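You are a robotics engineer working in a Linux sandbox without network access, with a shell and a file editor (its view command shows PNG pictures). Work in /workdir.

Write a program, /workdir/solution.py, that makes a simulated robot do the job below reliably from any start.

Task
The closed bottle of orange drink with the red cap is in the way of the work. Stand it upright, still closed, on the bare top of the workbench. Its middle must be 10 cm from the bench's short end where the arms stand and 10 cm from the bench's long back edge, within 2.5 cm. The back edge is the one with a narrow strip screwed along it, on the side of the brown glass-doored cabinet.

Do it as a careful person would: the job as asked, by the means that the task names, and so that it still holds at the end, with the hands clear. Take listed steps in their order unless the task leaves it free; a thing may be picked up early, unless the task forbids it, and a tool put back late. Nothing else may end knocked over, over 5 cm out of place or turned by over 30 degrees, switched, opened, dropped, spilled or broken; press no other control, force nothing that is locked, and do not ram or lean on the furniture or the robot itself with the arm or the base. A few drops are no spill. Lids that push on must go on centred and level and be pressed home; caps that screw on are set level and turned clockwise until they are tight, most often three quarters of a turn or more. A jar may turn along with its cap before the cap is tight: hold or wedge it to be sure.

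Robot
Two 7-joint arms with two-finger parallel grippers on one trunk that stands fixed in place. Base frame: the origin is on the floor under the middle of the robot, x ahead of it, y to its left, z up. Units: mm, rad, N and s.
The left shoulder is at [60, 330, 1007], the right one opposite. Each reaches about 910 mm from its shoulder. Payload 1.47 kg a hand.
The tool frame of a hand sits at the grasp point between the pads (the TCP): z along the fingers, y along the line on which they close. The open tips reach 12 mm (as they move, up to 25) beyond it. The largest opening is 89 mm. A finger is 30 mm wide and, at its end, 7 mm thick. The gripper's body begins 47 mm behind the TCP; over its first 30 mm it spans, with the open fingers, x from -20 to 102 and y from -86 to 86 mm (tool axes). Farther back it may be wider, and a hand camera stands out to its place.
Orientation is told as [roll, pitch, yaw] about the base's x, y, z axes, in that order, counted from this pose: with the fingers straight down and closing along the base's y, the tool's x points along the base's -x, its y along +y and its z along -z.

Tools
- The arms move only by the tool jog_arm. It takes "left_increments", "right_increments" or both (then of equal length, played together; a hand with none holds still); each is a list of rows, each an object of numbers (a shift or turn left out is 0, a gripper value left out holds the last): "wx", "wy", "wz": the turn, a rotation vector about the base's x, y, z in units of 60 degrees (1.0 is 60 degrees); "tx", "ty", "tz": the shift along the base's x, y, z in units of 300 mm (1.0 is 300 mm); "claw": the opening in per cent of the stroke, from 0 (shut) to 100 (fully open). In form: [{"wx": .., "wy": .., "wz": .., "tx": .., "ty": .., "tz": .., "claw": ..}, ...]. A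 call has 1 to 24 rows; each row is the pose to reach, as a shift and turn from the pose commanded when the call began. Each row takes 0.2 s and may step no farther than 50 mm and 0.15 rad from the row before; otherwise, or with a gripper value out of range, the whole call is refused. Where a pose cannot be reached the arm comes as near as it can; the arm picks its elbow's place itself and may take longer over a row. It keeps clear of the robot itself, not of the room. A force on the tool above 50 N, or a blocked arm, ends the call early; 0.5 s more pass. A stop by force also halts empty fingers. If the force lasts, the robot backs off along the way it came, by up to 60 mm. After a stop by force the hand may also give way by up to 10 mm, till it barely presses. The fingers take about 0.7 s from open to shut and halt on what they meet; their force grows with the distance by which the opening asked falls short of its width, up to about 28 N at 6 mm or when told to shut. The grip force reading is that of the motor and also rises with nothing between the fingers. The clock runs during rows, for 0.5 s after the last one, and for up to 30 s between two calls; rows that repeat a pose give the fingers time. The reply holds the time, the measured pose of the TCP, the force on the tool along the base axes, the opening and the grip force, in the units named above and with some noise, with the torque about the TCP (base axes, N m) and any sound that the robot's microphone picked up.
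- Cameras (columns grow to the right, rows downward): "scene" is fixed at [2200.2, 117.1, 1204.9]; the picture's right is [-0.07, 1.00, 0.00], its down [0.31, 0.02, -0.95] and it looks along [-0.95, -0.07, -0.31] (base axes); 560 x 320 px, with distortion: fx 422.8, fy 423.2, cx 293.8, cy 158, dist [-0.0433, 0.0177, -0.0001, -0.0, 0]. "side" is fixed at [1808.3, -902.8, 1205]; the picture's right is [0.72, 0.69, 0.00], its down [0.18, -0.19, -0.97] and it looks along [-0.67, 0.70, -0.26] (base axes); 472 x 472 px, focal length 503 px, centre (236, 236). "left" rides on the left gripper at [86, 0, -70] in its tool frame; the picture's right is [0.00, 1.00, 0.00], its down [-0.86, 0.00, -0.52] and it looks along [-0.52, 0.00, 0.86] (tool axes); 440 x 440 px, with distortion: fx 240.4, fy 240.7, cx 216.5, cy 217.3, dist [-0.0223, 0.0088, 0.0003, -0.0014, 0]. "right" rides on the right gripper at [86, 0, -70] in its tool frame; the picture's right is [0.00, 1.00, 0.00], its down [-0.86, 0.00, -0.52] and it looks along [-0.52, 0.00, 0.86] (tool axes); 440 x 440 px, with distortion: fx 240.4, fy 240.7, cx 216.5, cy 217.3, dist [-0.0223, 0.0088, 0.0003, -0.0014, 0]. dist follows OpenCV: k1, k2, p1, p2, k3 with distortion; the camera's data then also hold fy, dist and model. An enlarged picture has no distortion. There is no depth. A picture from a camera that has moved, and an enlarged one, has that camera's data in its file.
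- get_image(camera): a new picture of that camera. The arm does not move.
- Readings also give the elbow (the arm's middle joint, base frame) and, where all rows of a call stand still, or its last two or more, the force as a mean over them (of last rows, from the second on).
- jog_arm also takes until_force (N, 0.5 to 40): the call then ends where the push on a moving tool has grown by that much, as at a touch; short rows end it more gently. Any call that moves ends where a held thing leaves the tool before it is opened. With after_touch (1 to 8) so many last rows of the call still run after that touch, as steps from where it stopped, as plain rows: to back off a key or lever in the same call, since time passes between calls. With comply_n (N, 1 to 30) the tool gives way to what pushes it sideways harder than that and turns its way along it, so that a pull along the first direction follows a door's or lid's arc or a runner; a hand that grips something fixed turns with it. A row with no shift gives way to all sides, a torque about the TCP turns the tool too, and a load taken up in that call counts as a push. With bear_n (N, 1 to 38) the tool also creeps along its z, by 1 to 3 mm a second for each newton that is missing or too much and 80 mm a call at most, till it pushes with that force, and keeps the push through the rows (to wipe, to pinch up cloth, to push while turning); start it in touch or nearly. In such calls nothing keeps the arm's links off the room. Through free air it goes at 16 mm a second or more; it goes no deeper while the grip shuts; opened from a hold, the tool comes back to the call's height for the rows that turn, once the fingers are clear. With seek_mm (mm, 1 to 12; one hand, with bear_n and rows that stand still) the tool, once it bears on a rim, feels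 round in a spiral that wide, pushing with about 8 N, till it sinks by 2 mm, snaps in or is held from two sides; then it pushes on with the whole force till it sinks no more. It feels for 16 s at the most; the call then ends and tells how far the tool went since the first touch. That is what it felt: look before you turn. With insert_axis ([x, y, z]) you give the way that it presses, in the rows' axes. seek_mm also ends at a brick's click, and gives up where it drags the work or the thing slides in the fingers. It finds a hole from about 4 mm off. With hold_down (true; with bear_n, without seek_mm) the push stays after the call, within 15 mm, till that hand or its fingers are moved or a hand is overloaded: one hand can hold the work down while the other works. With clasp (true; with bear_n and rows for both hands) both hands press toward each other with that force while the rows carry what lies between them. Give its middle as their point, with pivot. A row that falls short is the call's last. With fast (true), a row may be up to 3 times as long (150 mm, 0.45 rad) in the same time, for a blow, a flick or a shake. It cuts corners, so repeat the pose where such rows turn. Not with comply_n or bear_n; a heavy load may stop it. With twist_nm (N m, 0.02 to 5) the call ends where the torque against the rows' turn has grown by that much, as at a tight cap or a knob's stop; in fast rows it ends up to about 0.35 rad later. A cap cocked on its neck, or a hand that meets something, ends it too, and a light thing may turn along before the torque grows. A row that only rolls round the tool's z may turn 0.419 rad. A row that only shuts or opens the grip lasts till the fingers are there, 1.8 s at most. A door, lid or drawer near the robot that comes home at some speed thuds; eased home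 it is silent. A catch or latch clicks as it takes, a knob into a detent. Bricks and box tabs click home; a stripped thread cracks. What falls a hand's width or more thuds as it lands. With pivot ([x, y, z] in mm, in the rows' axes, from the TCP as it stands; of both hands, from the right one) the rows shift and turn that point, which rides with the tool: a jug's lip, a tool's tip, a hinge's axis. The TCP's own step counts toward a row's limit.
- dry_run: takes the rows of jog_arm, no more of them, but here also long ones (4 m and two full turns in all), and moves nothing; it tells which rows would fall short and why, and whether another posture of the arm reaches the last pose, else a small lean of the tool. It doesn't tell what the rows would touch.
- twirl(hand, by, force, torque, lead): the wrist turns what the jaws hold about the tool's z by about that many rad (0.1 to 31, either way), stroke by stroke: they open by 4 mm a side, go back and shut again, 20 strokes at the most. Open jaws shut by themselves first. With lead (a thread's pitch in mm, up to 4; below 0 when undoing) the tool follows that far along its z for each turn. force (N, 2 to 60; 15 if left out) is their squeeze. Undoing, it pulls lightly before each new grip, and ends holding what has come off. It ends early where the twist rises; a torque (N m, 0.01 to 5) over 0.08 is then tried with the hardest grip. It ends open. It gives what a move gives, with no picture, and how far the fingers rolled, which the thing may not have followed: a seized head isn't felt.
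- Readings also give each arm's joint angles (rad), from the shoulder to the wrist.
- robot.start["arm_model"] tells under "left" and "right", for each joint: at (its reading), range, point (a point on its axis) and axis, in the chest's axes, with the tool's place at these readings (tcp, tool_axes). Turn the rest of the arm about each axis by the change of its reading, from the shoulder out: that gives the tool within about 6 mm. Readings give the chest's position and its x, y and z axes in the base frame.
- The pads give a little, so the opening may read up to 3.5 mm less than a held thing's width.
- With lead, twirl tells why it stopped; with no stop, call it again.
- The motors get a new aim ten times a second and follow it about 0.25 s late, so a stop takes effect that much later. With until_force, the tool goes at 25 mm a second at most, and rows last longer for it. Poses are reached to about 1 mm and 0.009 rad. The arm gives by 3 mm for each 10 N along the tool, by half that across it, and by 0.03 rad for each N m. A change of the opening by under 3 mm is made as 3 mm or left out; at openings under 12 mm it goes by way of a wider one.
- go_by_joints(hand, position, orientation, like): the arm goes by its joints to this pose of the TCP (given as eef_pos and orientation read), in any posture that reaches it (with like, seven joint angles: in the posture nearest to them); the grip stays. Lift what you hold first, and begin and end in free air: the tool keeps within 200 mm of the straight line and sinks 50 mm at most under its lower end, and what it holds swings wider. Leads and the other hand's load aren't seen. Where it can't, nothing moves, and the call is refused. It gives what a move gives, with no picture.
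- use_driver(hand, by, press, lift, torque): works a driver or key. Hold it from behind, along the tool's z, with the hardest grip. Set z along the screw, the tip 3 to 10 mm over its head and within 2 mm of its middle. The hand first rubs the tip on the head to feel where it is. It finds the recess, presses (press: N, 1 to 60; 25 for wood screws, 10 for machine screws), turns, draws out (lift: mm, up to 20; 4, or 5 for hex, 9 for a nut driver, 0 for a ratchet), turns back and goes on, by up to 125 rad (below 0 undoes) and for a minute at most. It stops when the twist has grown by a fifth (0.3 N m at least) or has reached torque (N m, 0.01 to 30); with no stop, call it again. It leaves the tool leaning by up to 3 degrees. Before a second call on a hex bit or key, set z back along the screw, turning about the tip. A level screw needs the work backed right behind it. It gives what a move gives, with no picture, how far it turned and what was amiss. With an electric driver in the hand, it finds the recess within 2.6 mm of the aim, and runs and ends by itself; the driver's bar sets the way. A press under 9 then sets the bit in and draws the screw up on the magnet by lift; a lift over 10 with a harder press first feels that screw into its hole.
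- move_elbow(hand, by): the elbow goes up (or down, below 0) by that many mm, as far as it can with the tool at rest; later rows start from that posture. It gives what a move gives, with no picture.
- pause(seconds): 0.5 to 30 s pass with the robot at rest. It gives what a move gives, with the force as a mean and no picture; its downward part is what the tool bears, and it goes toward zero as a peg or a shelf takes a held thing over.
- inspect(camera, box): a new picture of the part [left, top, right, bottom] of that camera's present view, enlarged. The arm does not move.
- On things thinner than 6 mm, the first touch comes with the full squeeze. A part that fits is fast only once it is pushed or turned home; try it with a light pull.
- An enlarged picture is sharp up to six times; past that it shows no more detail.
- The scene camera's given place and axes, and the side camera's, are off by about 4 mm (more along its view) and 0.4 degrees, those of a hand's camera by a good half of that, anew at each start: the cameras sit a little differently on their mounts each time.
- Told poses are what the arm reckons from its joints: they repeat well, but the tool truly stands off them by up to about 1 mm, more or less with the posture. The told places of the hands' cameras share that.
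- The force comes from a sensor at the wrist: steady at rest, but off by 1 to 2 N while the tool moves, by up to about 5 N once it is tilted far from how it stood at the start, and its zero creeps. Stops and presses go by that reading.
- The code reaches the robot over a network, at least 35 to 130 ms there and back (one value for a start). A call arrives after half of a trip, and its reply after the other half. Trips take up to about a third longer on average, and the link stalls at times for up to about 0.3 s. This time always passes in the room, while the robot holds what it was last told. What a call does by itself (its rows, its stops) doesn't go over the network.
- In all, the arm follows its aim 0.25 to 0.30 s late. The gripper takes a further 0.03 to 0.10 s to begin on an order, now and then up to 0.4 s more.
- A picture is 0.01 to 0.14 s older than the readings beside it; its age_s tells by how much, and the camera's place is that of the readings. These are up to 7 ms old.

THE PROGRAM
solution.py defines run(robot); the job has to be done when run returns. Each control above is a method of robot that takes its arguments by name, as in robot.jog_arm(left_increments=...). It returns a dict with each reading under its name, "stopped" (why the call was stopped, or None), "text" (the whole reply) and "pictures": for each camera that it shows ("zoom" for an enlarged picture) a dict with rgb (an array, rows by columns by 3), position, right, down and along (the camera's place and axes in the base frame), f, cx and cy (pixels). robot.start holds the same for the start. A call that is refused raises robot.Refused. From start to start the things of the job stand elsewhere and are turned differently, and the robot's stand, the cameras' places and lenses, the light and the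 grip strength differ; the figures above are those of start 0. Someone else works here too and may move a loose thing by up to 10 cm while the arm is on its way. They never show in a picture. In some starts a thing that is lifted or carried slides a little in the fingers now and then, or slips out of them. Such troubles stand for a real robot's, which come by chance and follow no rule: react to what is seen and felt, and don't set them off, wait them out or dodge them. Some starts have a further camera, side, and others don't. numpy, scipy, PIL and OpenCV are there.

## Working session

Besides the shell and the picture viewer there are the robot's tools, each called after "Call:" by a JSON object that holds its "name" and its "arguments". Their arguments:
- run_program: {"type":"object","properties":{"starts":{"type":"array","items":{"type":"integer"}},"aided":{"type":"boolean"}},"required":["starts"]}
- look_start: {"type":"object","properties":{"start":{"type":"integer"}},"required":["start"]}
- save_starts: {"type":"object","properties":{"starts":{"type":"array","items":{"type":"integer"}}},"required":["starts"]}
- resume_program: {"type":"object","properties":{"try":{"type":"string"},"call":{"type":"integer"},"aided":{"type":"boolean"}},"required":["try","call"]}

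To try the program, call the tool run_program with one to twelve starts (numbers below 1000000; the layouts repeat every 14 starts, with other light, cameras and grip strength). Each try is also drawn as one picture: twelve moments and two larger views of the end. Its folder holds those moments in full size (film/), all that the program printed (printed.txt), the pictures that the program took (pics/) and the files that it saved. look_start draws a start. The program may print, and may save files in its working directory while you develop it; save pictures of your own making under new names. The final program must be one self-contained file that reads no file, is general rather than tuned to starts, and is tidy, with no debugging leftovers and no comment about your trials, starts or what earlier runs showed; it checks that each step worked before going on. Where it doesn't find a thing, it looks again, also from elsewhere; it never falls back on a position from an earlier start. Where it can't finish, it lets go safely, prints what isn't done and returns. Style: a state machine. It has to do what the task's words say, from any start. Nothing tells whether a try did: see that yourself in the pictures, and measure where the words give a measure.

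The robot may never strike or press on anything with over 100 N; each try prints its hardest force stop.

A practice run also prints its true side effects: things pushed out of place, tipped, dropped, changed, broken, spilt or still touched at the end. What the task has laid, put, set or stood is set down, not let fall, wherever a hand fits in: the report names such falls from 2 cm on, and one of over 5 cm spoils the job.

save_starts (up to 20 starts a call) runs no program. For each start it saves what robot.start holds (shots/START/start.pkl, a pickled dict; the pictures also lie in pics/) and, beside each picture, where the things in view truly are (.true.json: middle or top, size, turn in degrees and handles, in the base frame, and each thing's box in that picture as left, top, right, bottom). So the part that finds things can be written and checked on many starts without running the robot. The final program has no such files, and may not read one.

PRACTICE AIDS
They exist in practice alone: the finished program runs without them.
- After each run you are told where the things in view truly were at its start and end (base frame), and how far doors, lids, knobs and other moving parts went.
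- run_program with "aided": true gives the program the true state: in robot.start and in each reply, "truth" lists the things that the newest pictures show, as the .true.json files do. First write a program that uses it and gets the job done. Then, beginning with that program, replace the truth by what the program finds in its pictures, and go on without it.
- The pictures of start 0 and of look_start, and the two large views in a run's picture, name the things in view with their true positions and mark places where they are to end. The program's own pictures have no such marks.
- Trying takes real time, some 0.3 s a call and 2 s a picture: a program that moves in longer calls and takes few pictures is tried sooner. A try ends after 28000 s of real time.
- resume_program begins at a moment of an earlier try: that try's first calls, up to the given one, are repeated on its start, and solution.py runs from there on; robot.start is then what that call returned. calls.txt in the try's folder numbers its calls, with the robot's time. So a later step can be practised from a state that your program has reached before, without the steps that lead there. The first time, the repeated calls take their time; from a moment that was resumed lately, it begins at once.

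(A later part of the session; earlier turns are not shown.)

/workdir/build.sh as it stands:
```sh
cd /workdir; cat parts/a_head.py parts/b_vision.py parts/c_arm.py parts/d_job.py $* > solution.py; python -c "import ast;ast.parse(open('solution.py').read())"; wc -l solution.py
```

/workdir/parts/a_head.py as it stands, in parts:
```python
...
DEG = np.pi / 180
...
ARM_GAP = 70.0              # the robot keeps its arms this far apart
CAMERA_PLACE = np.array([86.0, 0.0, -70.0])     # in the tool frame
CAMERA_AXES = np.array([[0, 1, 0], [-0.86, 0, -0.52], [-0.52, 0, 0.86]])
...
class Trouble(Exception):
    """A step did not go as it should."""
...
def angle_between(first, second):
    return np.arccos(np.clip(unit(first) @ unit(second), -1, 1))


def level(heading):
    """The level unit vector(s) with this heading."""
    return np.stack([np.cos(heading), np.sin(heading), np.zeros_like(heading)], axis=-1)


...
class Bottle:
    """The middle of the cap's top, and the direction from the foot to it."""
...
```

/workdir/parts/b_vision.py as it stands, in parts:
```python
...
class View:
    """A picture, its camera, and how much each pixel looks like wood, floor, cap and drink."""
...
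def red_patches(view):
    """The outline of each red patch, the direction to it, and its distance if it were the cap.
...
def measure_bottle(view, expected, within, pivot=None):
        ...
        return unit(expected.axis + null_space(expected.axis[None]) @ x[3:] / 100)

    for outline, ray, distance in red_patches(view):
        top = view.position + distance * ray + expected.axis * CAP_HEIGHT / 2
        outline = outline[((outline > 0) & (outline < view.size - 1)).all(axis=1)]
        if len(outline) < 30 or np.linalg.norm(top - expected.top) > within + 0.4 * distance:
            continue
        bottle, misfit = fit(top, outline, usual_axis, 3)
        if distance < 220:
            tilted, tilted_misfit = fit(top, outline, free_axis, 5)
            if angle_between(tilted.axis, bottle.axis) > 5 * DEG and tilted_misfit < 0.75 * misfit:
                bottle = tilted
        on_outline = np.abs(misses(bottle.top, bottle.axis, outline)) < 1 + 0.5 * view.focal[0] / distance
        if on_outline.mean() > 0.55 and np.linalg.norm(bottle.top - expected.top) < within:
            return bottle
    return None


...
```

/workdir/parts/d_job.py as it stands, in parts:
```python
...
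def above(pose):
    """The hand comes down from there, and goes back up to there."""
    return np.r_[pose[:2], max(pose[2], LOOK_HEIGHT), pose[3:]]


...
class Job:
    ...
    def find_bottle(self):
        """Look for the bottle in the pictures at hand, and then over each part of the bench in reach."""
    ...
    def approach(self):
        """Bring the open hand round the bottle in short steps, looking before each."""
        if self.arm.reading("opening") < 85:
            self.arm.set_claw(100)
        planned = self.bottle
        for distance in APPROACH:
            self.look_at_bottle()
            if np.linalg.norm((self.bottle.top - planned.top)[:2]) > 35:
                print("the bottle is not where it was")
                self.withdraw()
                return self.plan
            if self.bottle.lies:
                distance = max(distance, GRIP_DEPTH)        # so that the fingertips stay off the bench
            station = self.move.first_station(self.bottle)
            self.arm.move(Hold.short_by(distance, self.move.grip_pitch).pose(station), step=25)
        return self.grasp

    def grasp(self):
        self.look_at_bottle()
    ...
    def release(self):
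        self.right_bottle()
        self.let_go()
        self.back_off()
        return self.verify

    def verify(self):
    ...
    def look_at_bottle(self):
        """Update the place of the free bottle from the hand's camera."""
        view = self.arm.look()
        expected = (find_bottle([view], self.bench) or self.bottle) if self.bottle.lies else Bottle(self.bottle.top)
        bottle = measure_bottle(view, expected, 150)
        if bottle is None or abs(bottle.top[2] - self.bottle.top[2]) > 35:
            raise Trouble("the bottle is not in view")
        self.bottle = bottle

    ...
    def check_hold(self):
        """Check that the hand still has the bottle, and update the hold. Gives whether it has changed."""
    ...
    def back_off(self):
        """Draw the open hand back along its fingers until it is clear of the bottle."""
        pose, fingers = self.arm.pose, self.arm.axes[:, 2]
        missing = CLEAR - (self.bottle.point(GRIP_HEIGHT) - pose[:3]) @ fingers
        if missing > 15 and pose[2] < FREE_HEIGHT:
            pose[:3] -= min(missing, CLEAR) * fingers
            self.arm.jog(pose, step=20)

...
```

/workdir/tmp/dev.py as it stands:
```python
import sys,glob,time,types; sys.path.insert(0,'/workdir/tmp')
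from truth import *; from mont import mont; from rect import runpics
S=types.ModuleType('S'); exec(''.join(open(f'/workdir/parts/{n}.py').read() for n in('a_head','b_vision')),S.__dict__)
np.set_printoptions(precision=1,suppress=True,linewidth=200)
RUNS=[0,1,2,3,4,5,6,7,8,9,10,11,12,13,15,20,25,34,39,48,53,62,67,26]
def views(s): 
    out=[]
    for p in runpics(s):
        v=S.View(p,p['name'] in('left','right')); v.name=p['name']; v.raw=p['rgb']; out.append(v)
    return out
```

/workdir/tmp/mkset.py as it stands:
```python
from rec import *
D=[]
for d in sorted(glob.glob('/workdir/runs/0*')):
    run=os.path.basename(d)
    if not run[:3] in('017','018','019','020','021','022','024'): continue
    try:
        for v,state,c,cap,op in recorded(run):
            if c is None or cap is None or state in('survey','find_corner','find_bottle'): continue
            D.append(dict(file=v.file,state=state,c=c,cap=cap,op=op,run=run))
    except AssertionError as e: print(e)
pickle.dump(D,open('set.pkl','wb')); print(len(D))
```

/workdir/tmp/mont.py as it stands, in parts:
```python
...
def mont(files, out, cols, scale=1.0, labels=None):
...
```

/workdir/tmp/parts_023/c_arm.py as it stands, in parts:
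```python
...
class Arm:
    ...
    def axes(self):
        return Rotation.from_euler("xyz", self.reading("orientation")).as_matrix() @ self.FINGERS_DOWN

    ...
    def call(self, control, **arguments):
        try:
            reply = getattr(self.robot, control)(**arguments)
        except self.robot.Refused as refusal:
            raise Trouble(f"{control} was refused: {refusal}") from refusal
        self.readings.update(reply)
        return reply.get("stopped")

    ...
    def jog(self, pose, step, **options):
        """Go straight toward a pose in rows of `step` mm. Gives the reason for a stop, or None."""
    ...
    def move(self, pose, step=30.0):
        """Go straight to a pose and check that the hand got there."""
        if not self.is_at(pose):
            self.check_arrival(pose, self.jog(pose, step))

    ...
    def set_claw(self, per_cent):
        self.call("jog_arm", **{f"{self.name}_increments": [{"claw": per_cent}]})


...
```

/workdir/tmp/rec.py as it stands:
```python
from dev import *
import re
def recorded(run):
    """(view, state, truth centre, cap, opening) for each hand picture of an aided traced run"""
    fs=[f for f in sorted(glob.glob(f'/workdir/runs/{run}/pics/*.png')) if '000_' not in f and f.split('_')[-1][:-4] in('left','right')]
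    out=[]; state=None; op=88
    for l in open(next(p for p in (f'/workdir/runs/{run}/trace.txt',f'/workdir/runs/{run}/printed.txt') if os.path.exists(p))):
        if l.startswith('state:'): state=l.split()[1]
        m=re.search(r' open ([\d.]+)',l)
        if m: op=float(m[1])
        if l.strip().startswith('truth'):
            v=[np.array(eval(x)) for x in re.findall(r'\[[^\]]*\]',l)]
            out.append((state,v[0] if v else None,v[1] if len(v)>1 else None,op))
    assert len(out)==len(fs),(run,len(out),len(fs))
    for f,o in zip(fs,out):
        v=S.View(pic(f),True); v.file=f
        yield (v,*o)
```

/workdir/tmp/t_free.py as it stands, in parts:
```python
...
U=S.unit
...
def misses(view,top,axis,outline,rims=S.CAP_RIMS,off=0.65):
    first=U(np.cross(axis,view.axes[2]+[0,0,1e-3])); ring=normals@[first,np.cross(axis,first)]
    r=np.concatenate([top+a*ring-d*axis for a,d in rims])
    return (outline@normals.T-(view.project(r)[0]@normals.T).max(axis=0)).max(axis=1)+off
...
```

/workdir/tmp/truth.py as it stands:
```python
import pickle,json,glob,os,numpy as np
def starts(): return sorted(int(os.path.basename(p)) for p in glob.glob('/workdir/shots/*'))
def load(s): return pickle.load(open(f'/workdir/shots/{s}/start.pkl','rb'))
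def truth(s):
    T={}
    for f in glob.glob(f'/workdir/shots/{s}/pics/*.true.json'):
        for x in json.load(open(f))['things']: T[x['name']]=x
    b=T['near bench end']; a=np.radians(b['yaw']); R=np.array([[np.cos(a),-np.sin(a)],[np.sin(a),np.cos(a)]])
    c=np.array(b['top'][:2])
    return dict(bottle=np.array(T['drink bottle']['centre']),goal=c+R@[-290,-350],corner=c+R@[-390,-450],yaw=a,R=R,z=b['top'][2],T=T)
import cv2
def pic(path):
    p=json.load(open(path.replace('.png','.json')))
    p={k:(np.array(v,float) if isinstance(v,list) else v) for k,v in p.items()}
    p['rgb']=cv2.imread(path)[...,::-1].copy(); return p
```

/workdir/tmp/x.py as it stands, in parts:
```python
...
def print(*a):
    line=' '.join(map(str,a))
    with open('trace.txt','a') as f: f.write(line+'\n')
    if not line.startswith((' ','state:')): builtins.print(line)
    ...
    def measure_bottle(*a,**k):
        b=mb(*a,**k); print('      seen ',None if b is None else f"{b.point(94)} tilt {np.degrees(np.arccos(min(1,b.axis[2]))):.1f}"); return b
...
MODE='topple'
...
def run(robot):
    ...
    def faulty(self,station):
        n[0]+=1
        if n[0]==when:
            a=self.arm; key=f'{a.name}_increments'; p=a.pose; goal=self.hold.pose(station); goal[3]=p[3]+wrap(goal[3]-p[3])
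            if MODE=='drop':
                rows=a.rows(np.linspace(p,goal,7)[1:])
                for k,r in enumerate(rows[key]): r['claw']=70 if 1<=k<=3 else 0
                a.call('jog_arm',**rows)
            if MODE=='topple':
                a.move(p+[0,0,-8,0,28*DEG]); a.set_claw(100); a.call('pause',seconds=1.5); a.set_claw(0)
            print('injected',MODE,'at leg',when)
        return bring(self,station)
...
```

```bash
cd /workdir && g(){ grep -n "" runs/026_start$1/trace.txt | sed 's/stopped in row.*changed by as much.*/TOUCH/; s/ ahead.*cap/ cap/; s/ q \[[^]]*\]//' | cut -c1-150; }; echo == 4; g 4 | sed -n 120,132p; echo == 1; g 1 | sed -n 150,240p
```

```text
== 4
120:    133.0 pause l [793. 107. 776.] [18. 77.] open 47.4 F [ 1.1 -0.3 -2. ] 
121:    134.0 jog_a l [793. 107. 775.] [18. 78.] open 47.4 F [2.2 0.1 0.7] 
122:    135.0 pause l [792. 107. 775.] [18. 78.] open 47.4 F [1.7 0.4 0. ] 
123:      truth [783.0, 104.0, 769.0] tilt 88 cap [869.0, 133.0, 772.0]
124:      seen  [783.3 104.  763.6] tilt 88.2
125:    136.3 jog_a l [794. 106. 774.] [18. 77.] open 88.8 F [ 0.3 -0.4  0.1] 
126:    138.1 jog_a l [776. 100. 857.] [18. 77.] open 88.8 F [ 0.4  0.1 -0.1] 
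127:    139.3 jog_a l [774. 101. 931.] [18. 77.] open 88.8 F [0.3 0.  0.2] 
128:trouble: the left hand did not get to its place: it fell short
129:state: recover
130:    140.1 jog_a l [774. 101. 932.] [18. 77.] open 88.8 F [0.6 0.1 0.4] 
131:    140.9 jog_a l [773. 102. 936.] [18. 77.] open 88.8 F [0.5 0.1 0.2] 
132:trouble: the left hand did not get to its place: it fell short
== 1
150:      truth [520.0, 101.0, 763.0] tilt 93 cap [498.0, 189.0, 759.0]
151:      seen  [520.8 100.  756.3] tilt 90.9
152:    157.7 jog_a r [518. 109. 762.] [104.  72.] open 88.9 F [-0.7 -0.5 -0.4] 
153:    159.2 jog_a r [525.  82. 845.] [104.  71.] open 88.9 F [-0.8 -0.5 -0.4] 
154:state: verify
155:      truth [519.0, 104.0, 754.0] tilt 100 cap [497.0, 190.0, 738.0]
156:      seen  [514.6 102.5 732.1] tilt 90.0
157:    161.4 jog_a r [ 525.   83. 1028.] [104.  71.] open 88.9 F [-0.7 -0.7 -0.5] 
158:state: plan
159:    163.9 go_by r [ 490. -152. 1052.] [58. 96.] open 88.9 F [-0.3  0.   0.1] 
160:    165.6 go_by r [ 350. -329. 1130.] [-0. 75.] open 88.9 F [-0.5 -0.4 -0.2] 
161:    168.6 go_by l [ 436.  239. 1101.] [50. 89.] open 88.9 F [ 0.  -0.2  0.4] 
162:    170.4 go_by l [ 507.  137. 1027.] [102. 100.] open 88.9 F [0.5 0.  0.5] 
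163:      dry every row is in reach
164:state: approach
165:      truth [519.0, 104.0, 754.0] tilt 100 cap [497.0, 190.0, 738.0]
166:      seen  [514.9 100.7 698.9] tilt 90.0
167:    172.7 jog_a l [508. 136. 839.] [102. 100.] open 88.9 F [0.1 0.1 0.5] 
168:      truth [519.0, 104.0, 754.0] tilt 100 cap [497.0, 190.0, 738.0]
169:      seen  [517.3 104.2 745.5] tilt 99.8
170:    174.0 jog_a l [507. 146. 834.] [104. 110.] open 88.9 F [0.5 0.  0.1] 
171:      truth [519.0, 104.0, 754.0] tilt 100 cap [497.0, 190.0, 738.0]
172:      seen  [517.5 103.4 747.7] tilt 100.5
173:    175.1 jog_a l [511. 131. 794.] [105. 111.] open 88.9 F [0.3 0.2 0.2] 
174:      truth [519.0, 104.0, 754.0] tilt 100 cap [497.0, 190.0, 738.0]
175:      seen  [517.4 103.8 748.6] tilt 100.2
176:    176.3 jog_a l [514. 115. 750.] [105. 110.] open 88.9 F [ 0.2 -0.3  0.2] 
177:state: grasp
178:      truth [519.0, 104.0, 754.0] tilt 100 cap [497.0, 190.0, 738.0]
179:      seen  [516.8 104.3 750.9] tilt 100.6
180:    178.1 jog_a l [514. 116. 752.] [105. 110.] open 47.2 F [0.1 1.5 3.2] 
181:      truth [517.0, 104.0, 754.0] tilt 100 cap [494.0, 190.0, 738.0]
182:      seen  [514.1 104.2 750.7] tilt 100.6
183:state: carry
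184:    180.0 jog_a l [515. 114. 790.] [104. 100.] open 47.2 F [ 0.   0.4 -3.5] 
185:      truth [518.0, 102.0, 789.0] tilt 90 cap [496.0, 189.0, 790.0]
186:      seen  [517.7 102.9 786.1] tilt 90.2
187:    182.1 jog_a l [513. 116. 790.] [ 91. 100.] open 47.2 F [ 0.5  0.1 -3.8] 
188:      truth [513.0, 103.0, 790.0] tilt 90 cap [512.0, 194.0, 790.0]
189:      seen  [512.8 104.5 787.1] tilt 90.7
190:    183.4 jog_a l [514. 115. 790.] [ 77. 100.] open 47.2 F [ 0.3 -0.1 -3.7] 
191:      truth [511.0, 103.0, 789.0] tilt 90 cap [532.0, 191.0, 790.0]
192:      seen  [511.2 103.9 786.1] tilt 90.3
193:    185.6 jog_a l [515. 114. 828.] [63. 77.] open 47.2 F [ 0.   0.  -3.6] 
194:      truth [510.0, 104.0, 824.0] tilt 68 cap [548.0, 179.0, 858.0]
195:      seen  [510.8 106.2 820.9] tilt 68.0
196:    188.2 jog_a l [512. 113. 855.] [49. 54.] open 47.2 F [-0.5  0.3 -3.7] 
197:      truth [509.0, 109.0, 835.0] tilt 12 cap [521.0, 122.0, 923.0]
198:      seen  [486.6  93.6 844.4] tilt 31.1
199:the bottle has slid in the fingers
200:    189.7 jog_a l [531. 134. 848.] [49. 69.] open 47.2 F [-0.3  0.5 -3.1] 
201:      truth [525.0, 126.0, 830.0] tilt 25 cap [550.0, 156.0, 912.0]
202:      seen  [509.4 109.  845.2] tilt 44.7
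203:    191.2 jog_a l [531. 134. 871.] [50. 46.] open 47.2 F [-0.4  0.6 -3.9] 
204:      truth [529.0, 132.0, 850.0] tilt 3 cap [533.0, 135.0, 941.0]
205:      seen  [511.3 111.8 855.8] tilt 22.2
206:    192.8 jog_a l [528. 130. 877.] [49. 23.] open 47.2 F [-1.3  0.4 -4.1] 
207:      truth [532.0, 135.0, 854.0] tilt 20 cap [513.0, 112.0, 939.0]
208:      seen  [513.9 114.1 848.2] tilt 1.1
209:the bottle has slid in the fingers
210:    193.9 jog_a l [528. 130. 880.] [49. 24.] open 47.2 F [-0.8  0.1 -4.3] 
211:      truth [532.0, 135.0, 857.0] tilt 20 cap [513.0, 112.0, 942.0]
212:      seen  [513.7 114.4 851.4] tilt 1.1
213:the hold has become poor: the bottle is set down here
214:state: set_down
215:    195.1 pause l [528. 130. 880.] [49. 24.] open 47.2 F [-0.8  0.1 -4.3] 
216:    198.3 jog_a l [528. 130. 839.] [49. 23.] open 47.2 F [-0.9  0.6 -3.4] TOUCH
217:    199.4 pause l [528. 130. 839.] [49. 24.] open 47.2 F [-1.   0.4 -3.7] 
218:    200.3 jog_a l [528. 131. 839.] [49. 23.] open 47.2 F [-1.8  1.  -1.2] 
219:    201.4 pause l [528. 130. 839.] [49. 23.] open 47.2 F [-1.8  1.  -0.7] 
220:      truth [532.0, 135.0, 816.0] tilt 19 cap [512.0, 113.0, 901.0]
221:      seen  [513.6 114.7 810.2] tilt 1.4
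222:state: release
223:      truth [532.0, 135.0, 816.0] tilt 19 cap [512.0, 113.0, 901.0]
224:      seen  [513.6 114.7 810.2] tilt 1.4
225:    202.8 jog_a l [528. 130. 838.] [49. 23.] open 88.9 F [-1.2  0.2  0.3] 
226:    204.4 jog_a l [470.  65. 875.] [49. 23.] open 88.9 F [-1.1  0.9 -4.1] 
227:state: verify
228:      truth [455.0, 41.0, 835.0] tilt 8 cap [464.0, 50.0, 924.0]
229:      seen  [463.2  52.5 832.9] tilt 0.0
230:    206.1 jog_a l [414.  -1. 912.] [49. 23.] open 88.9 F [-0.8  0.3 -4.3] 
231:    207.5 jog_a l [ 413.   -2. 1027.] [49. 23.] open 88.9 F [-1.   0.5 -4.1] 
232:state: plan
233:    209.5 go_by l [ 337.   -7. 1026.] [25. 10.] open 88.9 F [-0.8  0.2 -4.3] 
234:      dry every row is in reach
235:state: approach
236:      truth [324.0, -23.0, 981.0] tilt 6 cap [315.0, -23.0, 1071.0]
237:      seen  None
238:trouble: the bottle is not in view
239:state: recover
240:    210.4 jog_a l [ 337.   -8. 1026.] [25. 10.] open 88.9 F [-0.6  0.2 -4.3] 
```

```bash
cd /workdir/tmp && sed -i "s/'022','024')/'022','024','025','026')/" mkset.py && python mkset.py && cat > t_lean.py <<'E'
from dev import *
from scipy.optimize import least_squares
from t_free import misses,U
D=pickle.load(open('set.pkl','rb')); out=[]; lab=[]
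for d in D:
    if d['op']>60 or d['op']<25: continue
    v=S.View(pic(d['file']),True) if '026_start1/' in d['file'] or '019_start203' in d['file'] or '020_start306' in d['file'] or '025_start1/' in d['file'] else None
    if v is None: continue
    ax=U(d['cap']-d['c']); top=d['c']+96*ax; loc=(top-v.position)@v.axes.T; view_angle=np.degrees(S.angle_between(v.position-top,ax))
    if view_angle>55: continue
    o=next(S.red_patches(v))[0]; o=o[((o>0)&(o<v.size-1)).all(axis=1)]; costs=[]
    for dl in range(-30,31,10):
        a=S.Rotation.from_rotvec(v.axes[0]*np.radians(dl)).apply(ax); x=top
        for loss in('soft_l1','cauchy'): r=least_squares(lambda x:misses(v,x,a,o),x,loss=loss,f_scale=.7); x=r.x
        costs.append(r.cost)
    print(d['file'][-30:],loc,round(view_angle),len(o),np.array(costs))
    im=cv2.imread(d['file']); im[o[:,1],o[:,0]]=(0,255,0); out.append(im); lab.append(d['file'][-25:-4])
mont(out[::max(1,len(out)//8)][:8],'m.png',4,.9,lab[::max(1,len(out)//8)])
E
python t_lean.py
```

```text
1891
19_start203/pics/044_right.png [-0.4 -0.6 33.6] 36 629 [573.  558.2 411.7  96.1 391.4 488.3 506.3]
19_start203/pics/047_right.png [-0.4  3.5 34.5] 28 649 [558.7 542.9 383.3 115.7 392.6 466.7 461.4]
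19_start203/pics/049_right.png [ 0.1  3.1 34.2] 28 648 [553.4 544.4 381.7 105.  388.2 461.4 461.5]
19_start203/pics/051_right.png [-0.2  3.  34.4] 29 648 [554.  551.5 394.   91.9 380.5 458.5 463.3]
19_start203/pics/053_right.png [-0.5  3.3 34.7] 28 646 [551.8 545.3 385.5  95.7 379.1 456.2 456.8]
19_start203/pics/061_right.png [ 0.2  3.3 34.4] 28 647 [550.1 548.6 386.   89.6 377.4 455.7 454.9]
20_start306/pics/045_right.png [-0.7  2.2 39.6] 32 624 [539.9 502.  358.2  77.2 346.7 423.9 448.7]
20_start306/pics/047_right.png [-0.1  2.5 40.1] 32 627 [542.2 508.6 369.3  80.  344.8 424.1 453.7]
20_start306/pics/050_right.png [ 0.7 17.5 40.5] 4 509 [359.9 231.1  54.1  26.8  41.8 142.6 232.2]
20_start306/pics/052_right.png [-0.3 17.3 41.5] 5 509 [368.3 243.   58.4  25.9  41.9 124.1 230.7]
20_start306/pics/054_right.png [-0.5 17.3 41. ] 5 509 [370.7 245.4  60.9  25.5  38.9 122.2 231.4]
20_start306/pics/056_right.png [ 0.  17.5 40.5] 4 509 [362.7 236.   55.3  27.1  39.5 130.4 232.3]
20_start306/pics/059_right.png [-0.1 17.9 40.9] 4 509 [366.2 242.   59.8  25.8  41.4 129.3 233.3]
20_start306/pics/068_right.png [-0.4 17.7 40.9] 5 512 [373.2 253.2  65.3  26.1  41.6 122.4 232.5]
/025_start1/pics/072_right.png [ 1.   1.5 41.4] 36 519 [422.1 368.1 245.2  90.3 261.5 303.  316.3]
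/025_start1/pics/074_right.png [ 0.8 11.2 41.5] 17 560 [415.2 351.2 196.3  40.2 153.1 134.3  57. ]
/025_start1/pics/077_right.png [ 1.1 11.1 41.5] 18 560 [412.1 355.  204.1  39.5 151.7 140.8  55.4]
/025_start1/pics/079_right.png [ 0.6 14.7 42. ] 12 560 [399.5 307.9 171.1  31.6  76.1  36.2 192.6]
/025_start1/pics/081_right.png [ 0.3 19.3 45.3] 7 485 [302.2 204.8  92.5  23.8  26.3  75.8 173.6]
/025_start1/pics/083_right.png [ 0.1 18.7 44.8] 7 487 [301.4 201.9  87.1  25.6  26.1  79.3 175.9]
/025_start1/pics/086_right.png [ 0.  19.4 45.7] 7 484 [297.8 197.6  91.6  27.5  29.5  77.9 176.6]
/025_start1/pics/088_right.png [ 0.7 19.4 45.6] 7 434 [270.8 171.7  71.3  42.1  44.   68.2 152.3]
/025_start1/pics/095_right.png [ 0.9 18.9 45.7] 8 437 [270.1 167.4  75.1  37.2  39.7  69.5 157.5]
s/026_start1/pics/149_left.png [ 1.2 17.4 31.5] 13 545 [230.6  66.1  72.4  58.3 128.7 287.1 332.3]
s/026_start1/pics/152_left.png [ 0.7 17.6 31.5] 14 539 [199.9  74.3  87.4  61.4 125.4 261.6 321.8]
s/026_start1/pics/154_left.png [ 1.7 17.9 32.1] 14 539 [197.6  61.6  75.7  59.8 132.2 268.9 327.3]
s/026_start1/pics/156_left.png [ 1.  18.2 35. ] 12 519 [209.1  52.   59.7  47.3 119.8 225.4 297.1]
s/026_start1/pics/158_left.png [ 1.3 18.7 34.9] 12 519 [207.4  55.6  65.4  52.2 120.1 226.4 297.5]
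s/026_start1/pics/165_left.png [ 0.7 18.4 34.6] 12 528 [232.3  65.7  61.   51.4 119.3 242.  307. ]
s/026_start1/pics/166_left.png [ 0.7 18.4 34.6] 12 527 [232.2  66.9  61.1  51.  119.3 242.2 307.9]
s/026_start1/pics/210_left.png [-0.2  3.6 39.7] 19 546 [425.5 375.6 231.5  78.8 241.5 276.9 229.5]
s/026_start1/pics/212_left.png [ 0.7  4.7 39.5] 17 554 [415.3 361.8 197.5  63.8 191.6 219.8 136.9]
s/026_start1/pics/214_left.png [ 0.4  5.1 39.2] 16 553 [417.1 369.4 207.9  66.8 198.4 228.6 150.1]
s/026_start1/pics/218_left.png [ 0.2 -3.6 42.8] 34 484 [399.6 340.7 209.1  88.6 253.4 297.6 304.9]
s/026_start1/pics/219_left.png [ 0.2 -3.6 42.8] 34 485 [396.2 343.8 210.5  88.9 253.2 295.6 306.8]
```

View /workdir/tmp/m.png

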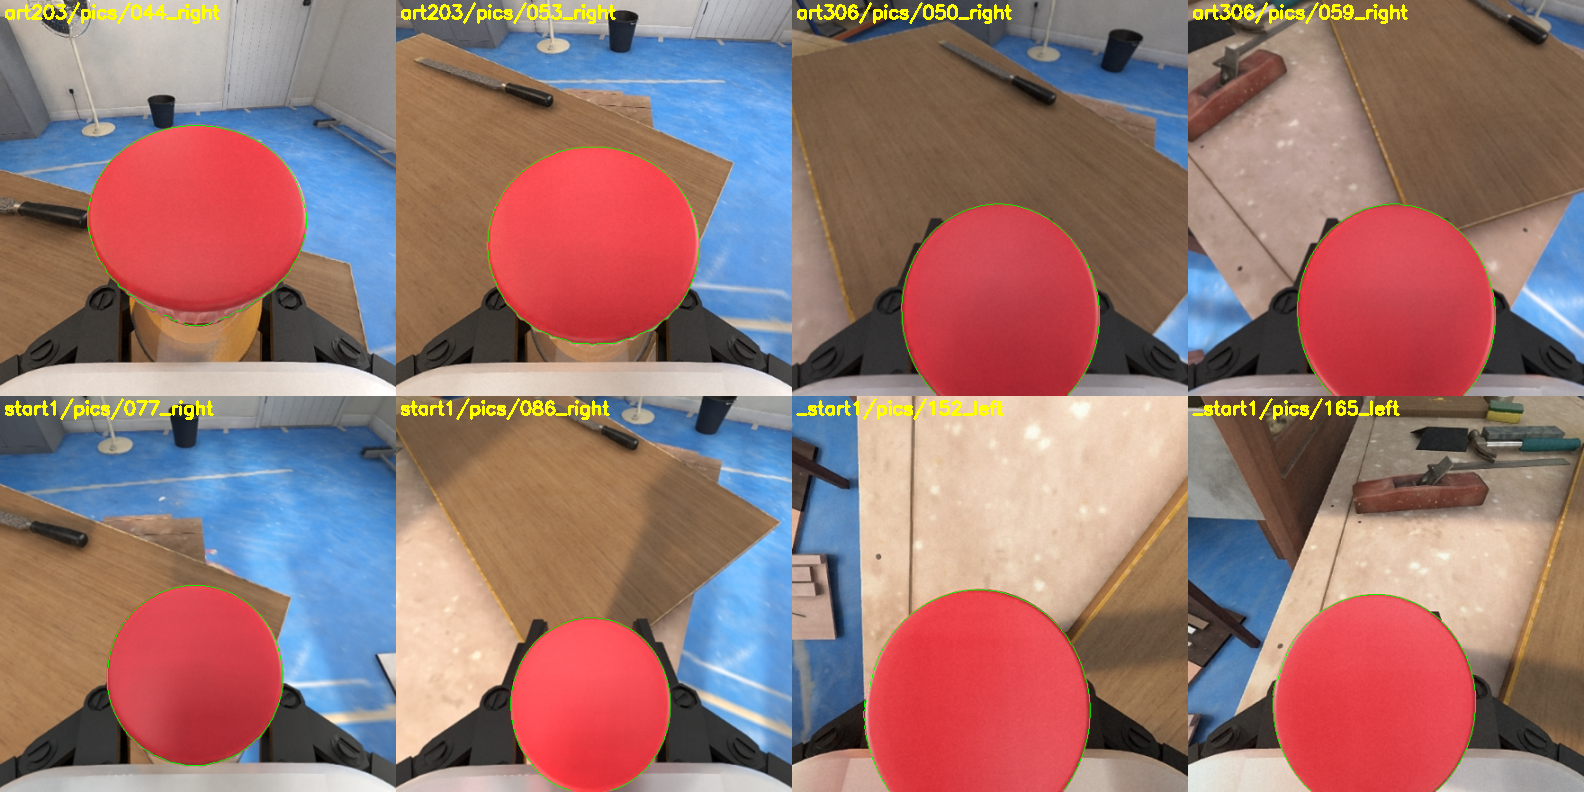

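```bash
cd /workdir && python - <<'E'
def sub(path, old, new):
    s=open(path).read(); assert s.count(old)==1,(path,old,s.count(old)); open(path,'w').write(s.replace(old,new))
a,b,d='parts/a_head.py','parts/b_vision.py','parts/d_job.py'
sub(a,"""CAMERA_PLACE =""","""CLOSE = 220.0               # from this near a hand's camera shows the cap's shape well
CAMERA_PLACE =""")
sub(b,"""        if distance < 220:
""","""        if distance < CLOSE and angle_between(bottle.axis, -ray) > 25 * DEG:      # end-on, a tilt is ambiguous
""")
sub(d,'''        expected = (find_bottle([view], self.bench) or self.bottle) if self.bottle.lies else Bottle(self.bottle.top)
        bottle = measure_bottle(view, expected, 150)
''','''        if self.bottle.lies:
            bottle = find_bottle([view], self.bench) or self.bottle
            if np.linalg.norm(bottle.top - view.position) < CLOSE:
                bottle = measure_bottle(view, bottle, 150)
        else:
            bottle = measure_bottle(view, Bottle(self.bottle.top), 150)
''')
sub(d,'''        self.back_off()
        self.arm.move(above(self.arm.pose))
''','''        """Take the open hand back from the bottle, and up as far as the arm reaches."""
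        self.back_off()
        if stopped := self.arm.jog(above(self.arm.pose), step=30):
            raise Trouble(f"the {self.arm.name} hand could not withdraw: {stopped}")
''')
s=open('tmp/inject.py').read()
s=s.replace("            print('injected'","""            if MODE=='side':
                a.move(p+[0,0,-4,0,0]); w=level(p[3])*rng.choice([-1,1])*27/60
                a.call('jog_arm',**{key:[dict(zip(('wx','wy','wz'),(w*k/5).tolist())) for k in range(1,6)]}); a.set_claw(100)
                back=-a.axes[:,2]*70/300; a.call('jog_arm',**{key:[dict(zip(('tx','ty','tz'),(back*k/2).tolist())) for k in (1,2)]})
                a.call('jog_arm',**{key:[dict(zip(('wx','wy','wz'),(-w*k/5).tolist())) for k in range(1,6)]}); a.set_claw(0); print('injected'); self.check_hold()
            print('injected'""")
open('tmp/inject.py','w').write(s)
E
mk(){ (cat tmp/trace.py; printf "\nMODE='$1'\n"; cat tmp/inject.py) > tmp/x.py; sh build.sh tmp/x.py; }; mk topple; cd tmp; python t_meas.py | grep -v "026_\|022_"
```

```text
1107 solution.py
020_start303/pics/043_left.png carry [43.1  0.   0.   7.9  0. ]
20_start306/pics/050_right.png carry [44.2  7.5  7.5  4.9  0. ]
21_start315/pics/029_right.png approach [279.7   0.    0.   17.4   0. ]
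21_start323/pics/031_right.png approach [278.9   0.    0.   18.9   0. ]
none 024_start10/pics/068_right.png verify
024_start12/pics/070_right.png verify [49.  25.1 15.6  3.7  0.1]
none /024_start5/pics/068_right.png verify
s/025_start4/pics/048_left.png carry [63.1 11.8 11.8  3.7  0. ]
s/025_start4/pics/050_left.png carry [63.8  9.1  9.1  1.6  0. ]
s/025_start4/pics/053_left.png carry [63.9  9.   9.   1.8  0. ]
s/025_start4/pics/055_left.png carry [63.8  9.3  9.3  1.9  0. ]
s/025_start4/pics/062_left.png set_down [63.5  9.1  9.1  2.7  0. ]
s/025_start4/pics/064_left.png set_down [63.2  8.7  8.7  2.4  0. ]
s/025_start4/pics/072_left.png set_down [63.   8.1  8.1  2.8  0. ]
s/025_start4/pics/074_left.png set_down [63.1  8.5  8.5  2.9  0. ]
s/025_start4/pics/084_left.png set_down [63.4  8.1  8.1  2.   0. ]
s/025_start4/pics/086_left.png set_down [63.   7.9  7.9  2.9  0. ]
s/025_start4/pics/093_left.png set_down [63.2  7.3  7.3  2.3  0. ]
s/025_start4/pics/095_left.png set_down [63.2  8.   8.   2.7  0. ]
[[ 60.5   0.    0.    4.1   0. ]
 [278.3  11.4   2.3  11.5   0.1]
 [399.4  29.4  25.5  52.8   0.1]]
```

Call:
{"name": "run_program", "arguments": {"starts": [1,3,4,5,6,8,9,10,11,12,13,14], "aided": true}}

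```text
start 1: the program ran to its end; ended at 162 s after 158 calls; force stops 0; side effects: drink tipped; picture: runs/027_start1/film.png
truly, at the start (base frame, mm): drink bottle middle [678.0, -307.0, 832.0], turned 161.0 degrees; near bench end top [877.0, 113.0, 720.0], turned -45.0 degrees; bottle cap middle [678.0, -307.0, 922.0], turned 161.0 degrees
truly, at the end (base frame, mm): drink bottle middle [519.0, 106.0, 754.0], turned 41.0 degrees; near bench end top [877.0, 113.0, 720.0], turned -45.0 degrees; bottle cap middle [473.0, 182.0, 738.0], turned 41.0 degrees
the bottle has slid in the fingers
injected topple at leg 2
trouble: the bottle has left its place in the fingers
the bottle has slid in the fingers
trouble: the bottle is not in view
trouble: the bottle is not in view
trouble: the bottle is not in view
trouble: the bottle is not in view
trouble: the bottle is not in view
trouble: the bottle is not in view
trouble: the bottle is not in view
not done: the bottle has not been stood in its place (the bottle is not in view)

start 3: the program ran to its end; ended at 173 s after 148 calls; force stops 0; side effects: none; picture: runs/027_start3/film.png
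truly, at the start (base frame, mm): drink bottle middle [728.0, -336.0, 832.0], turned 104.0 degrees; near bench end top [841.0, 78.0, 720.0], turned -45.0 degrees; bottle cap middle [728.0, -336.0, 922.0], turned 104.0 degrees; wooden hand plane middle [752.0, 299.0, 755.0], turned -33.0 degrees
truly, at the end (base frame, mm): drink bottle middle [391.0, 44.0, 814.0], turned 79.0 degrees; near bench end top [841.0, 78.0, 720.0], turned -45.0 degrees; bottle cap middle [391.0, 44.0, 904.0], turned 79.0 degrees
the bottle has slid in the fingers
injected topple at leg 3
trouble: the bottle has left its place in the fingers
the bottle has slid in the fingers
trouble: the bottle is not in view
done: the bottle stands 100 mm from the back edge and 102 mm from the near end

start 4: the program ran to its end; ended at 305 s after 125 calls; force stops 0; side effects: drink tipped; drink was dropped, not set down; picture: runs/027_start4/film.png
truly, at the start (base frame, mm): drink bottle middle [742.0, 11.0, 832.0], turned -46.0 degrees; near bench end top [912.0, 148.0, 720.0], turned -45.0 degrees; bottle cap middle [742.0, 11.0, 922.0], turned -46.0 degrees
truly, at the end (base frame, mm): drink bottle middle [809.0, 40.0, 766.0], turned -69.0 degrees; near bench end top [912.0, 148.0, 720.0], turned -45.0 degrees
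injected topple at leg 2
trouble: the bottle has left its place in the fingers
trouble: no arm can take the bottle toward its place
trouble: no arm can take the bottle toward its place
trouble: no arm can take the bottle toward its place
trouble: no arm can take the bottle toward its place
trouble: no arm can take the bottle toward its place
trouble: no arm can take the bottle toward its place
trouble: no arm can take the bottle toward its place
not done: the bottle has not been stood in its place (no arm can take the bottle toward its place)

start 5: the program ran to its end; ended at 153 s after 136 calls; force stops 0; side effects: none; picture: runs/027_start5/film.png
truly, at the start (base frame, mm): drink bottle middle [690.0, -234.0, 832.0], turned -124.0 degrees; near bench end top [912.0, 78.0, 720.0], turned -45.0 degrees; bottle cap middle [690.0, -234.0, 922.0], turned -124.0 degrees
truly, at the end (base frame, mm): drink bottle middle [458.0, 39.0, 814.0], turned -171.0 degrees; near bench end top [912.0, 78.0, 720.0], turned -45.0 degrees; bottle cap middle [458.0, 39.0, 904.0], turned -171.0 degrees
injected topple at leg 4
trouble: the bottle has left its place in the fingers
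done: the bottle stands 102 mm from the back edge and 97 mm from the near end

start 6: the program ran to its end; ended at 141 s after 136 calls; force stops 0; side effects: none; picture: runs/027_start6/film.png
truly, at the start (base frame, mm): drink bottle middle [696.0, 469.0, 832.0], turned 33.0 degrees; near bench end top [590.0, 700.0, 720.0], turned 0.0 degrees; bottle cap middle [696.0, 469.0, 922.0], turned 33.0 degrees; wooden hand plane middle [371.0, 793.0, 755.0], turned 12.0 degrees
truly, at the end (base frame, mm): drink bottle middle [299.0, 352.0, 814.0], turned 80.0 degrees; near bench end top [590.0, 700.0, 720.0], turned 0.0 degrees; bottle cap middle [299.0, 352.0, 904.0], turned 80.0 degrees
injected topple at leg 2
trouble: the bottle has left its place in the fingers
the bottle has slid in the fingers
done: the bottle stands 104 mm from the back edge and 104 mm from the near end

start 8: the program ran to its end; ended at 161 s after 139 calls; force stops 0; side effects: none; picture: runs/027_start8/film.png
truly, at the start (base frame, mm): drink bottle middle [676.0, -257.0, 832.0], turned 78.0 degrees; near bench end top [841.0, 78.0, 720.0], turned -45.0 degrees; bottle cap middle [676.0, -257.0, 922.0], turned 78.0 degrees
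truly, at the end (base frame, mm): drink bottle middle [390.0, 40.0, 814.0], turned 19.0 degrees; near bench end top [841.0, 78.0, 720.0], turned -45.0 degrees; bottle cap middle [390.0, 40.0, 904.0], turned 19.0 degrees
injected topple at leg 3
trouble: the bottle has left its place in the fingers
done: the bottle stands 102 mm from the back edge and 103 mm from the near end

start 9: the program ran to its end; ended at 210 s after 81 calls; force stops 0; side effects: drink tipped; drink was dropped, not set down; picture: runs/027_start9/film.png
truly, at the start (base frame, mm): drink bottle middle [822.0, 70.0, 832.0], turned -93.0 degrees; near bench end top [877.0, 113.0, 720.0], turned -45.0 degrees; wooden hand plane middle [788.0, 334.0, 755.0], turned -33.0 degrees; bottle cap middle [822.0, 70.0, 922.0], turned -93.0 degrees
truly, at the end (base frame, mm): drink bottle middle [832.0, 214.0, 748.0], turned -72.0 degrees; near bench end top [877.0, 113.0, 720.0], turned -45.0 degrees; large laminated panel middle [955.0, -86.0, 729.0], turned 15.0 degrees; bottle cap middle [918.0, 243.0, 748.0], turned -72.0 degrees; wooden hand plane middle [788.0, 334.0, 755.0], turned -33.0 degrees
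injected topple at leg 2
trouble: the bottle has left its place in the fingers
trouble: no arm can take the bottle toward its place
trouble: no arm can take the bottle toward its place
trouble: no arm can take the bottle toward its place
trouble: no arm can take the bottle toward its place
trouble: no arm can take the bottle toward its place
trouble: no arm can take the bottle toward its place
trouble: no arm can take the bottle toward its place
not done: the bottle has not been stood in its place (no arm can take the bottle toward its place)

start 10: the program ran to its end; ended at 224 s after 83 calls; force stops 0; side effects: drink tipped; drink was dropped, not set down; picture: runs/027_start10/film.png
truly, at the start (base frame, mm): drink bottle middle [803.0, -215.0, 832.0], turned 53.0 degrees; near bench end top [877.0, 113.0, 720.0], turned -45.0 degrees; bottle cap middle [803.0, -215.0, 922.0], turned 53.0 degrees
truly, at the end (base frame, mm): drink bottle middle [815.0, -150.0, 766.0], turned -121.0 degrees; near bench end top [877.0, 113.0, 720.0], turned -45.0 degrees; bottle cap middle [894.0, -195.0, 766.0], turned -121.0 degrees
injected topple at leg 3
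trouble: the bottle has left its place in the fingers
trouble: no arm can take the bottle toward its place
trouble: no arm can take the bottle toward its place
trouble: no arm can take the bottle toward its place
trouble: no arm can take the bottle toward its place
trouble: no arm can take the bottle toward its place
trouble: no arm can take the bottle toward its place
trouble: no arm can take the bottle toward its place
not done: the bottle has not been stood in its place (no arm can take the bottle toward its place)

start 11: the program ran to its end; ended at 232 s after 104 calls; force stops 0; side effects: drink tipped; drink was dropped, not set down; picture: runs/027_start11/film.png
truly, at the start (base frame, mm): drink bottle middle [699.0, -154.0, 832.0], turned 128.0 degrees; near bench end top [891.0, -28.0, 720.0], turned -135.0 degrees
truly, at the end (base frame, mm): drink bottle middle [825.0, 41.0, 766.0], turned 94.0 degrees; near bench end top [891.0, -28.0, 720.0], turned -135.0 degrees
injected topple at leg 4
trouble: the bottle has left its place in the fingers
trouble: no arm can take the bottle toward its place
trouble: no arm can take the bottle toward its place
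trouble: no arm can take the bottle toward its place
trouble: no arm can take the bottle toward its place
trouble: no arm can take the bottle toward its place
trouble: no arm can take the bottle toward its place
trouble: no arm can take the bottle toward its place
not done: the bottle has not been stood in its place (no arm can take the bottle toward its place)

start 12: the program ran to its end; ended at 346 s after 302 calls; force stops 0; side effects: drink tipped; picture: runs/027_start12/film.png
truly, at the start (base frame, mm): drink bottle middle [753.0, -90.0, 832.0], turned 22.0 degrees; near bench end top [947.0, 114.0, 720.0], turned -45.0 degrees; bottle cap middle [753.0, -90.0, 922.0], turned 22.0 degrees
truly, at the end (base frame, mm): drink bottle middle [637.0, 5.0, 766.0], turned 44.0 degrees; near bench end top [947.0, 114.0, 720.0], turned -45.0 degrees; bottle cap middle [700.0, -60.0, 766.0], turned 44.0 degrees
injected topple at leg 3
trouble: the bottle has left its place in the fingers
the bottle has slid in the fingers
not done: the bottle has not been stood in its place (the bottle has left its place in the fingers)

start 13: the program ran to its end; ended at 142 s after 133 calls; force stops 0; side effects: none; picture: runs/027_start13/film.png
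truly, at the start (base frame, mm): drink bottle middle [702.0, 48.0, 832.0], turned -141.0 degrees; near bench end top [877.0, 113.0, 720.0], turned -45.0 degrees; bottle cap middle [702.0, 48.0, 922.0], turned -141.0 degrees; wooden hand plane middle [788.0, 334.0, 755.0], turned -33.0 degrees
truly, at the end (base frame, mm): drink bottle middle [423.0, 73.0, 814.0], turned -35.0 degrees; near bench end top [877.0, 113.0, 720.0], turned -45.0 degrees; bottle cap middle [423.0, 73.0, 904.0], turned -35.0 degrees
injected topple at leg 3
trouble: the bottle has left its place in the fingers
the bottle has slid in the fingers
done: the bottle stands 101 mm from the back edge and 106 mm from the near end

start 14: the program ran to its end; ended at 327 s after 118 calls; force stops 0; side effects: drink tipped; drink was dropped, not set down; picture: runs/027_start14/film.png
truly, at the start (base frame, mm): drink bottle middle [875.0, -82.0, 832.0], turned -66.0 degrees; near bench end top [841.0, 78.0, 720.0], turned -45.0 degrees
truly, at the end (base frame, mm): drink bottle middle [818.0, 2.0, 766.0], turned -35.0 degrees; near bench end top [841.0, 78.0, 720.0], turned -45.0 degrees
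injected topple at leg 3
trouble: the bottle has left its place in the fingers
trouble: no arm can take the bottle toward its place
trouble: no arm can take the bottle toward its place
trouble: no arm can take the bottle toward its place
trouble: no arm can take the bottle toward its place
trouble: no arm can take the bottle toward its place
trouble: no arm can take the bottle toward its place
trouble: no arm can take the bottle toward its place
not done: the bottle has not been stood in its place (no arm can take the bottle toward its place)
```

```bash
cd /workdir && g(){ grep -n "" runs/027_start$1/trace.txt | sed 's/stopped in row.*changed by as much.*/TOUCH/; s/ ahead.*cap/ cap/; s/ q \[[^]]*\]//' | cut -c1-150; }; echo == 1; g 1 | grep -B9 -m2 "not in view"; echo == 3;  g 3 | grep -B7 -m2 "not in view"; echo == 12; g 12 | grep -A3 "state: \(verify\|grasp\)" | grep -v "^--" | grep "truth\|seen" | head -40
```

```text
== 1
128:      seen  [523.3 101.8 766.9] tilt 90.5
129:state: release
130:      truth [522.0, 104.0, 768.0] tilt 90 cap [478.0, 183.0, 768.0]
131:      seen  [523.3 101.7 766.9] tilt 90.5
132:    111.6 jog_a r [518. 112. 771.] [119.  79.] open 88.9 F [-0.5 -0.2 -0.3] 
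133:    113.2 jog_a r [527.  96. 859.] [119.  78.] open 88.9 F [-0.5 -0.2 -0.7] 
134:state: verify
135:      truth [519.0, 106.0, 754.0] tilt 100 cap [473.0, 182.0, 738.0]
136:      seen  [516.5 104.  729.3] tilt 90.0
137:trouble: the bottle is not in view
--
145:    120.3 go_by r [ 351. -330. 1131.] [ 0. 75.] open 88.9 F [-0.6 -0.3  0. ] 
146:    123.4 go_by l [ 434.  238. 1098.] [59. 89.] open 88.9 F [-0.3  0.5  0.8] 
147:    125.5 go_by l [ 499.  134. 1027.] [120. 100.] open 88.9 F [0.  0.4 0.4] 
148:      dry every row is in reach
149:state: approach
150:      truth [519.0, 106.0, 754.0] tilt 100 cap [473.0, 182.0, 738.0]
151:    127.4 jog_a l [498. 138. 890.] [120. 100.] open 88.9 F [0.4 0.3 0.5] 
152:      truth [519.0, 106.0, 754.0] tilt 100 cap [473.0, 182.0, 738.0]
153:      seen  [520.9  99.5 701.4] tilt 90.0
154:trouble: the bottle is not in view
== 3
138:    126.5 go_by l [ 456.  100. 1027.] [114. 100.] open 88.8 F [ 0.2 -0.1 -0.1] 
139:      dry every row is in reach
140:state: approach
141:      truth [486.0, 70.0, 754.0] tilt 100 cap [440.0, 146.0, 738.0]
142:    128.6 jog_a l [458.  98. 889.] [114. 100.] open 88.8 F [-0.1  0.1  0.1] 
143:      truth [486.0, 70.0, 754.0] tilt 100 cap [440.0, 146.0, 738.0]
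144:      seen  [485.3  62.6 712. ] tilt 90.0
145:trouble: the bottle is not in view
== 12
44:      truth [753.0, -90.0, 832.0] tilt 0 cap [753.0, -90.0, 922.0]
45:      seen  [754.9 -93.1 828.5] tilt 0.0
91:      truth [760.0, -62.0, 766.0] tilt 90 cap [848.0, -79.0, 766.0]
92:      seen  [758.7 -64.1 758.7] tilt 89.9
123:      truth [635.0, 4.0, 766.0] tilt 90 cap [699.0, -61.0, 766.0]
124:      seen  [637.6   4.4 756.9] tilt 90.0
144:      truth [635.0, 4.0, 766.0] tilt 90 cap [699.0, -61.0, 766.0]
145:      seen  [630.   -1.5 760.6] tilt 90.0
180:      truth [639.0, 1.0, 766.0] tilt 90 cap [702.0, -65.0, 766.0]
181:      seen  [638.4   3.3 757.6] tilt 90.0
201:      truth [639.0, 1.0, 766.0] tilt 90 cap [702.0, -65.0, 766.0]
202:      seen  [632.9  -5.2 760.6] tilt 90.0
233:      truth [636.0, 5.0, 766.0] tilt 90 cap [699.0, -60.0, 766.0]
234:      seen  [637.8   6.  756.3] tilt 90.0
253:      truth [636.0, 5.0, 766.0] tilt 90 cap [699.0, -60.0, 766.0]
254:      seen  [630.3  -0.  760.7] tilt 90.0
285:      truth [636.0, 6.0, 766.0] tilt 90 cap [700.0, -59.0, 766.0]
286:      seen  [638.4   7.5 757.4] tilt 90.0
306:      truth [636.0, 6.0, 766.0] tilt 90 cap [700.0, -59.0, 766.0]
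307:      seen  [630.8   1.1 760.3] tilt 90.0
338:      truth [637.0, 5.0, 766.0] tilt 90 cap [700.0, -60.0, 766.0]
339:      seen  [638.1   5.8 757.2] tilt 90.0
359:      truth [637.0, 5.0, 766.0] tilt 90 cap [700.0, -60.0, 766.0]
360:      seen  [630.7  -0.1 760.4] tilt 90.0
391:      truth [637.0, 5.0, 766.0] tilt 90 cap [700.0, -60.0, 766.0]
392:      seen  [639.1   5.9 757.1] tilt 90.0
411:      truth [637.0, 5.0, 766.0] tilt 90 cap [700.0, -60.0, 766.0]
412:      seen  [631.9  -0.2 759.8] tilt 90.0
443:      truth [637.0, 5.0, 766.0] tilt 90 cap [700.0, -60.0, 766.0]
444:      seen  [637.9   6.4 758.4] tilt 90.0
```

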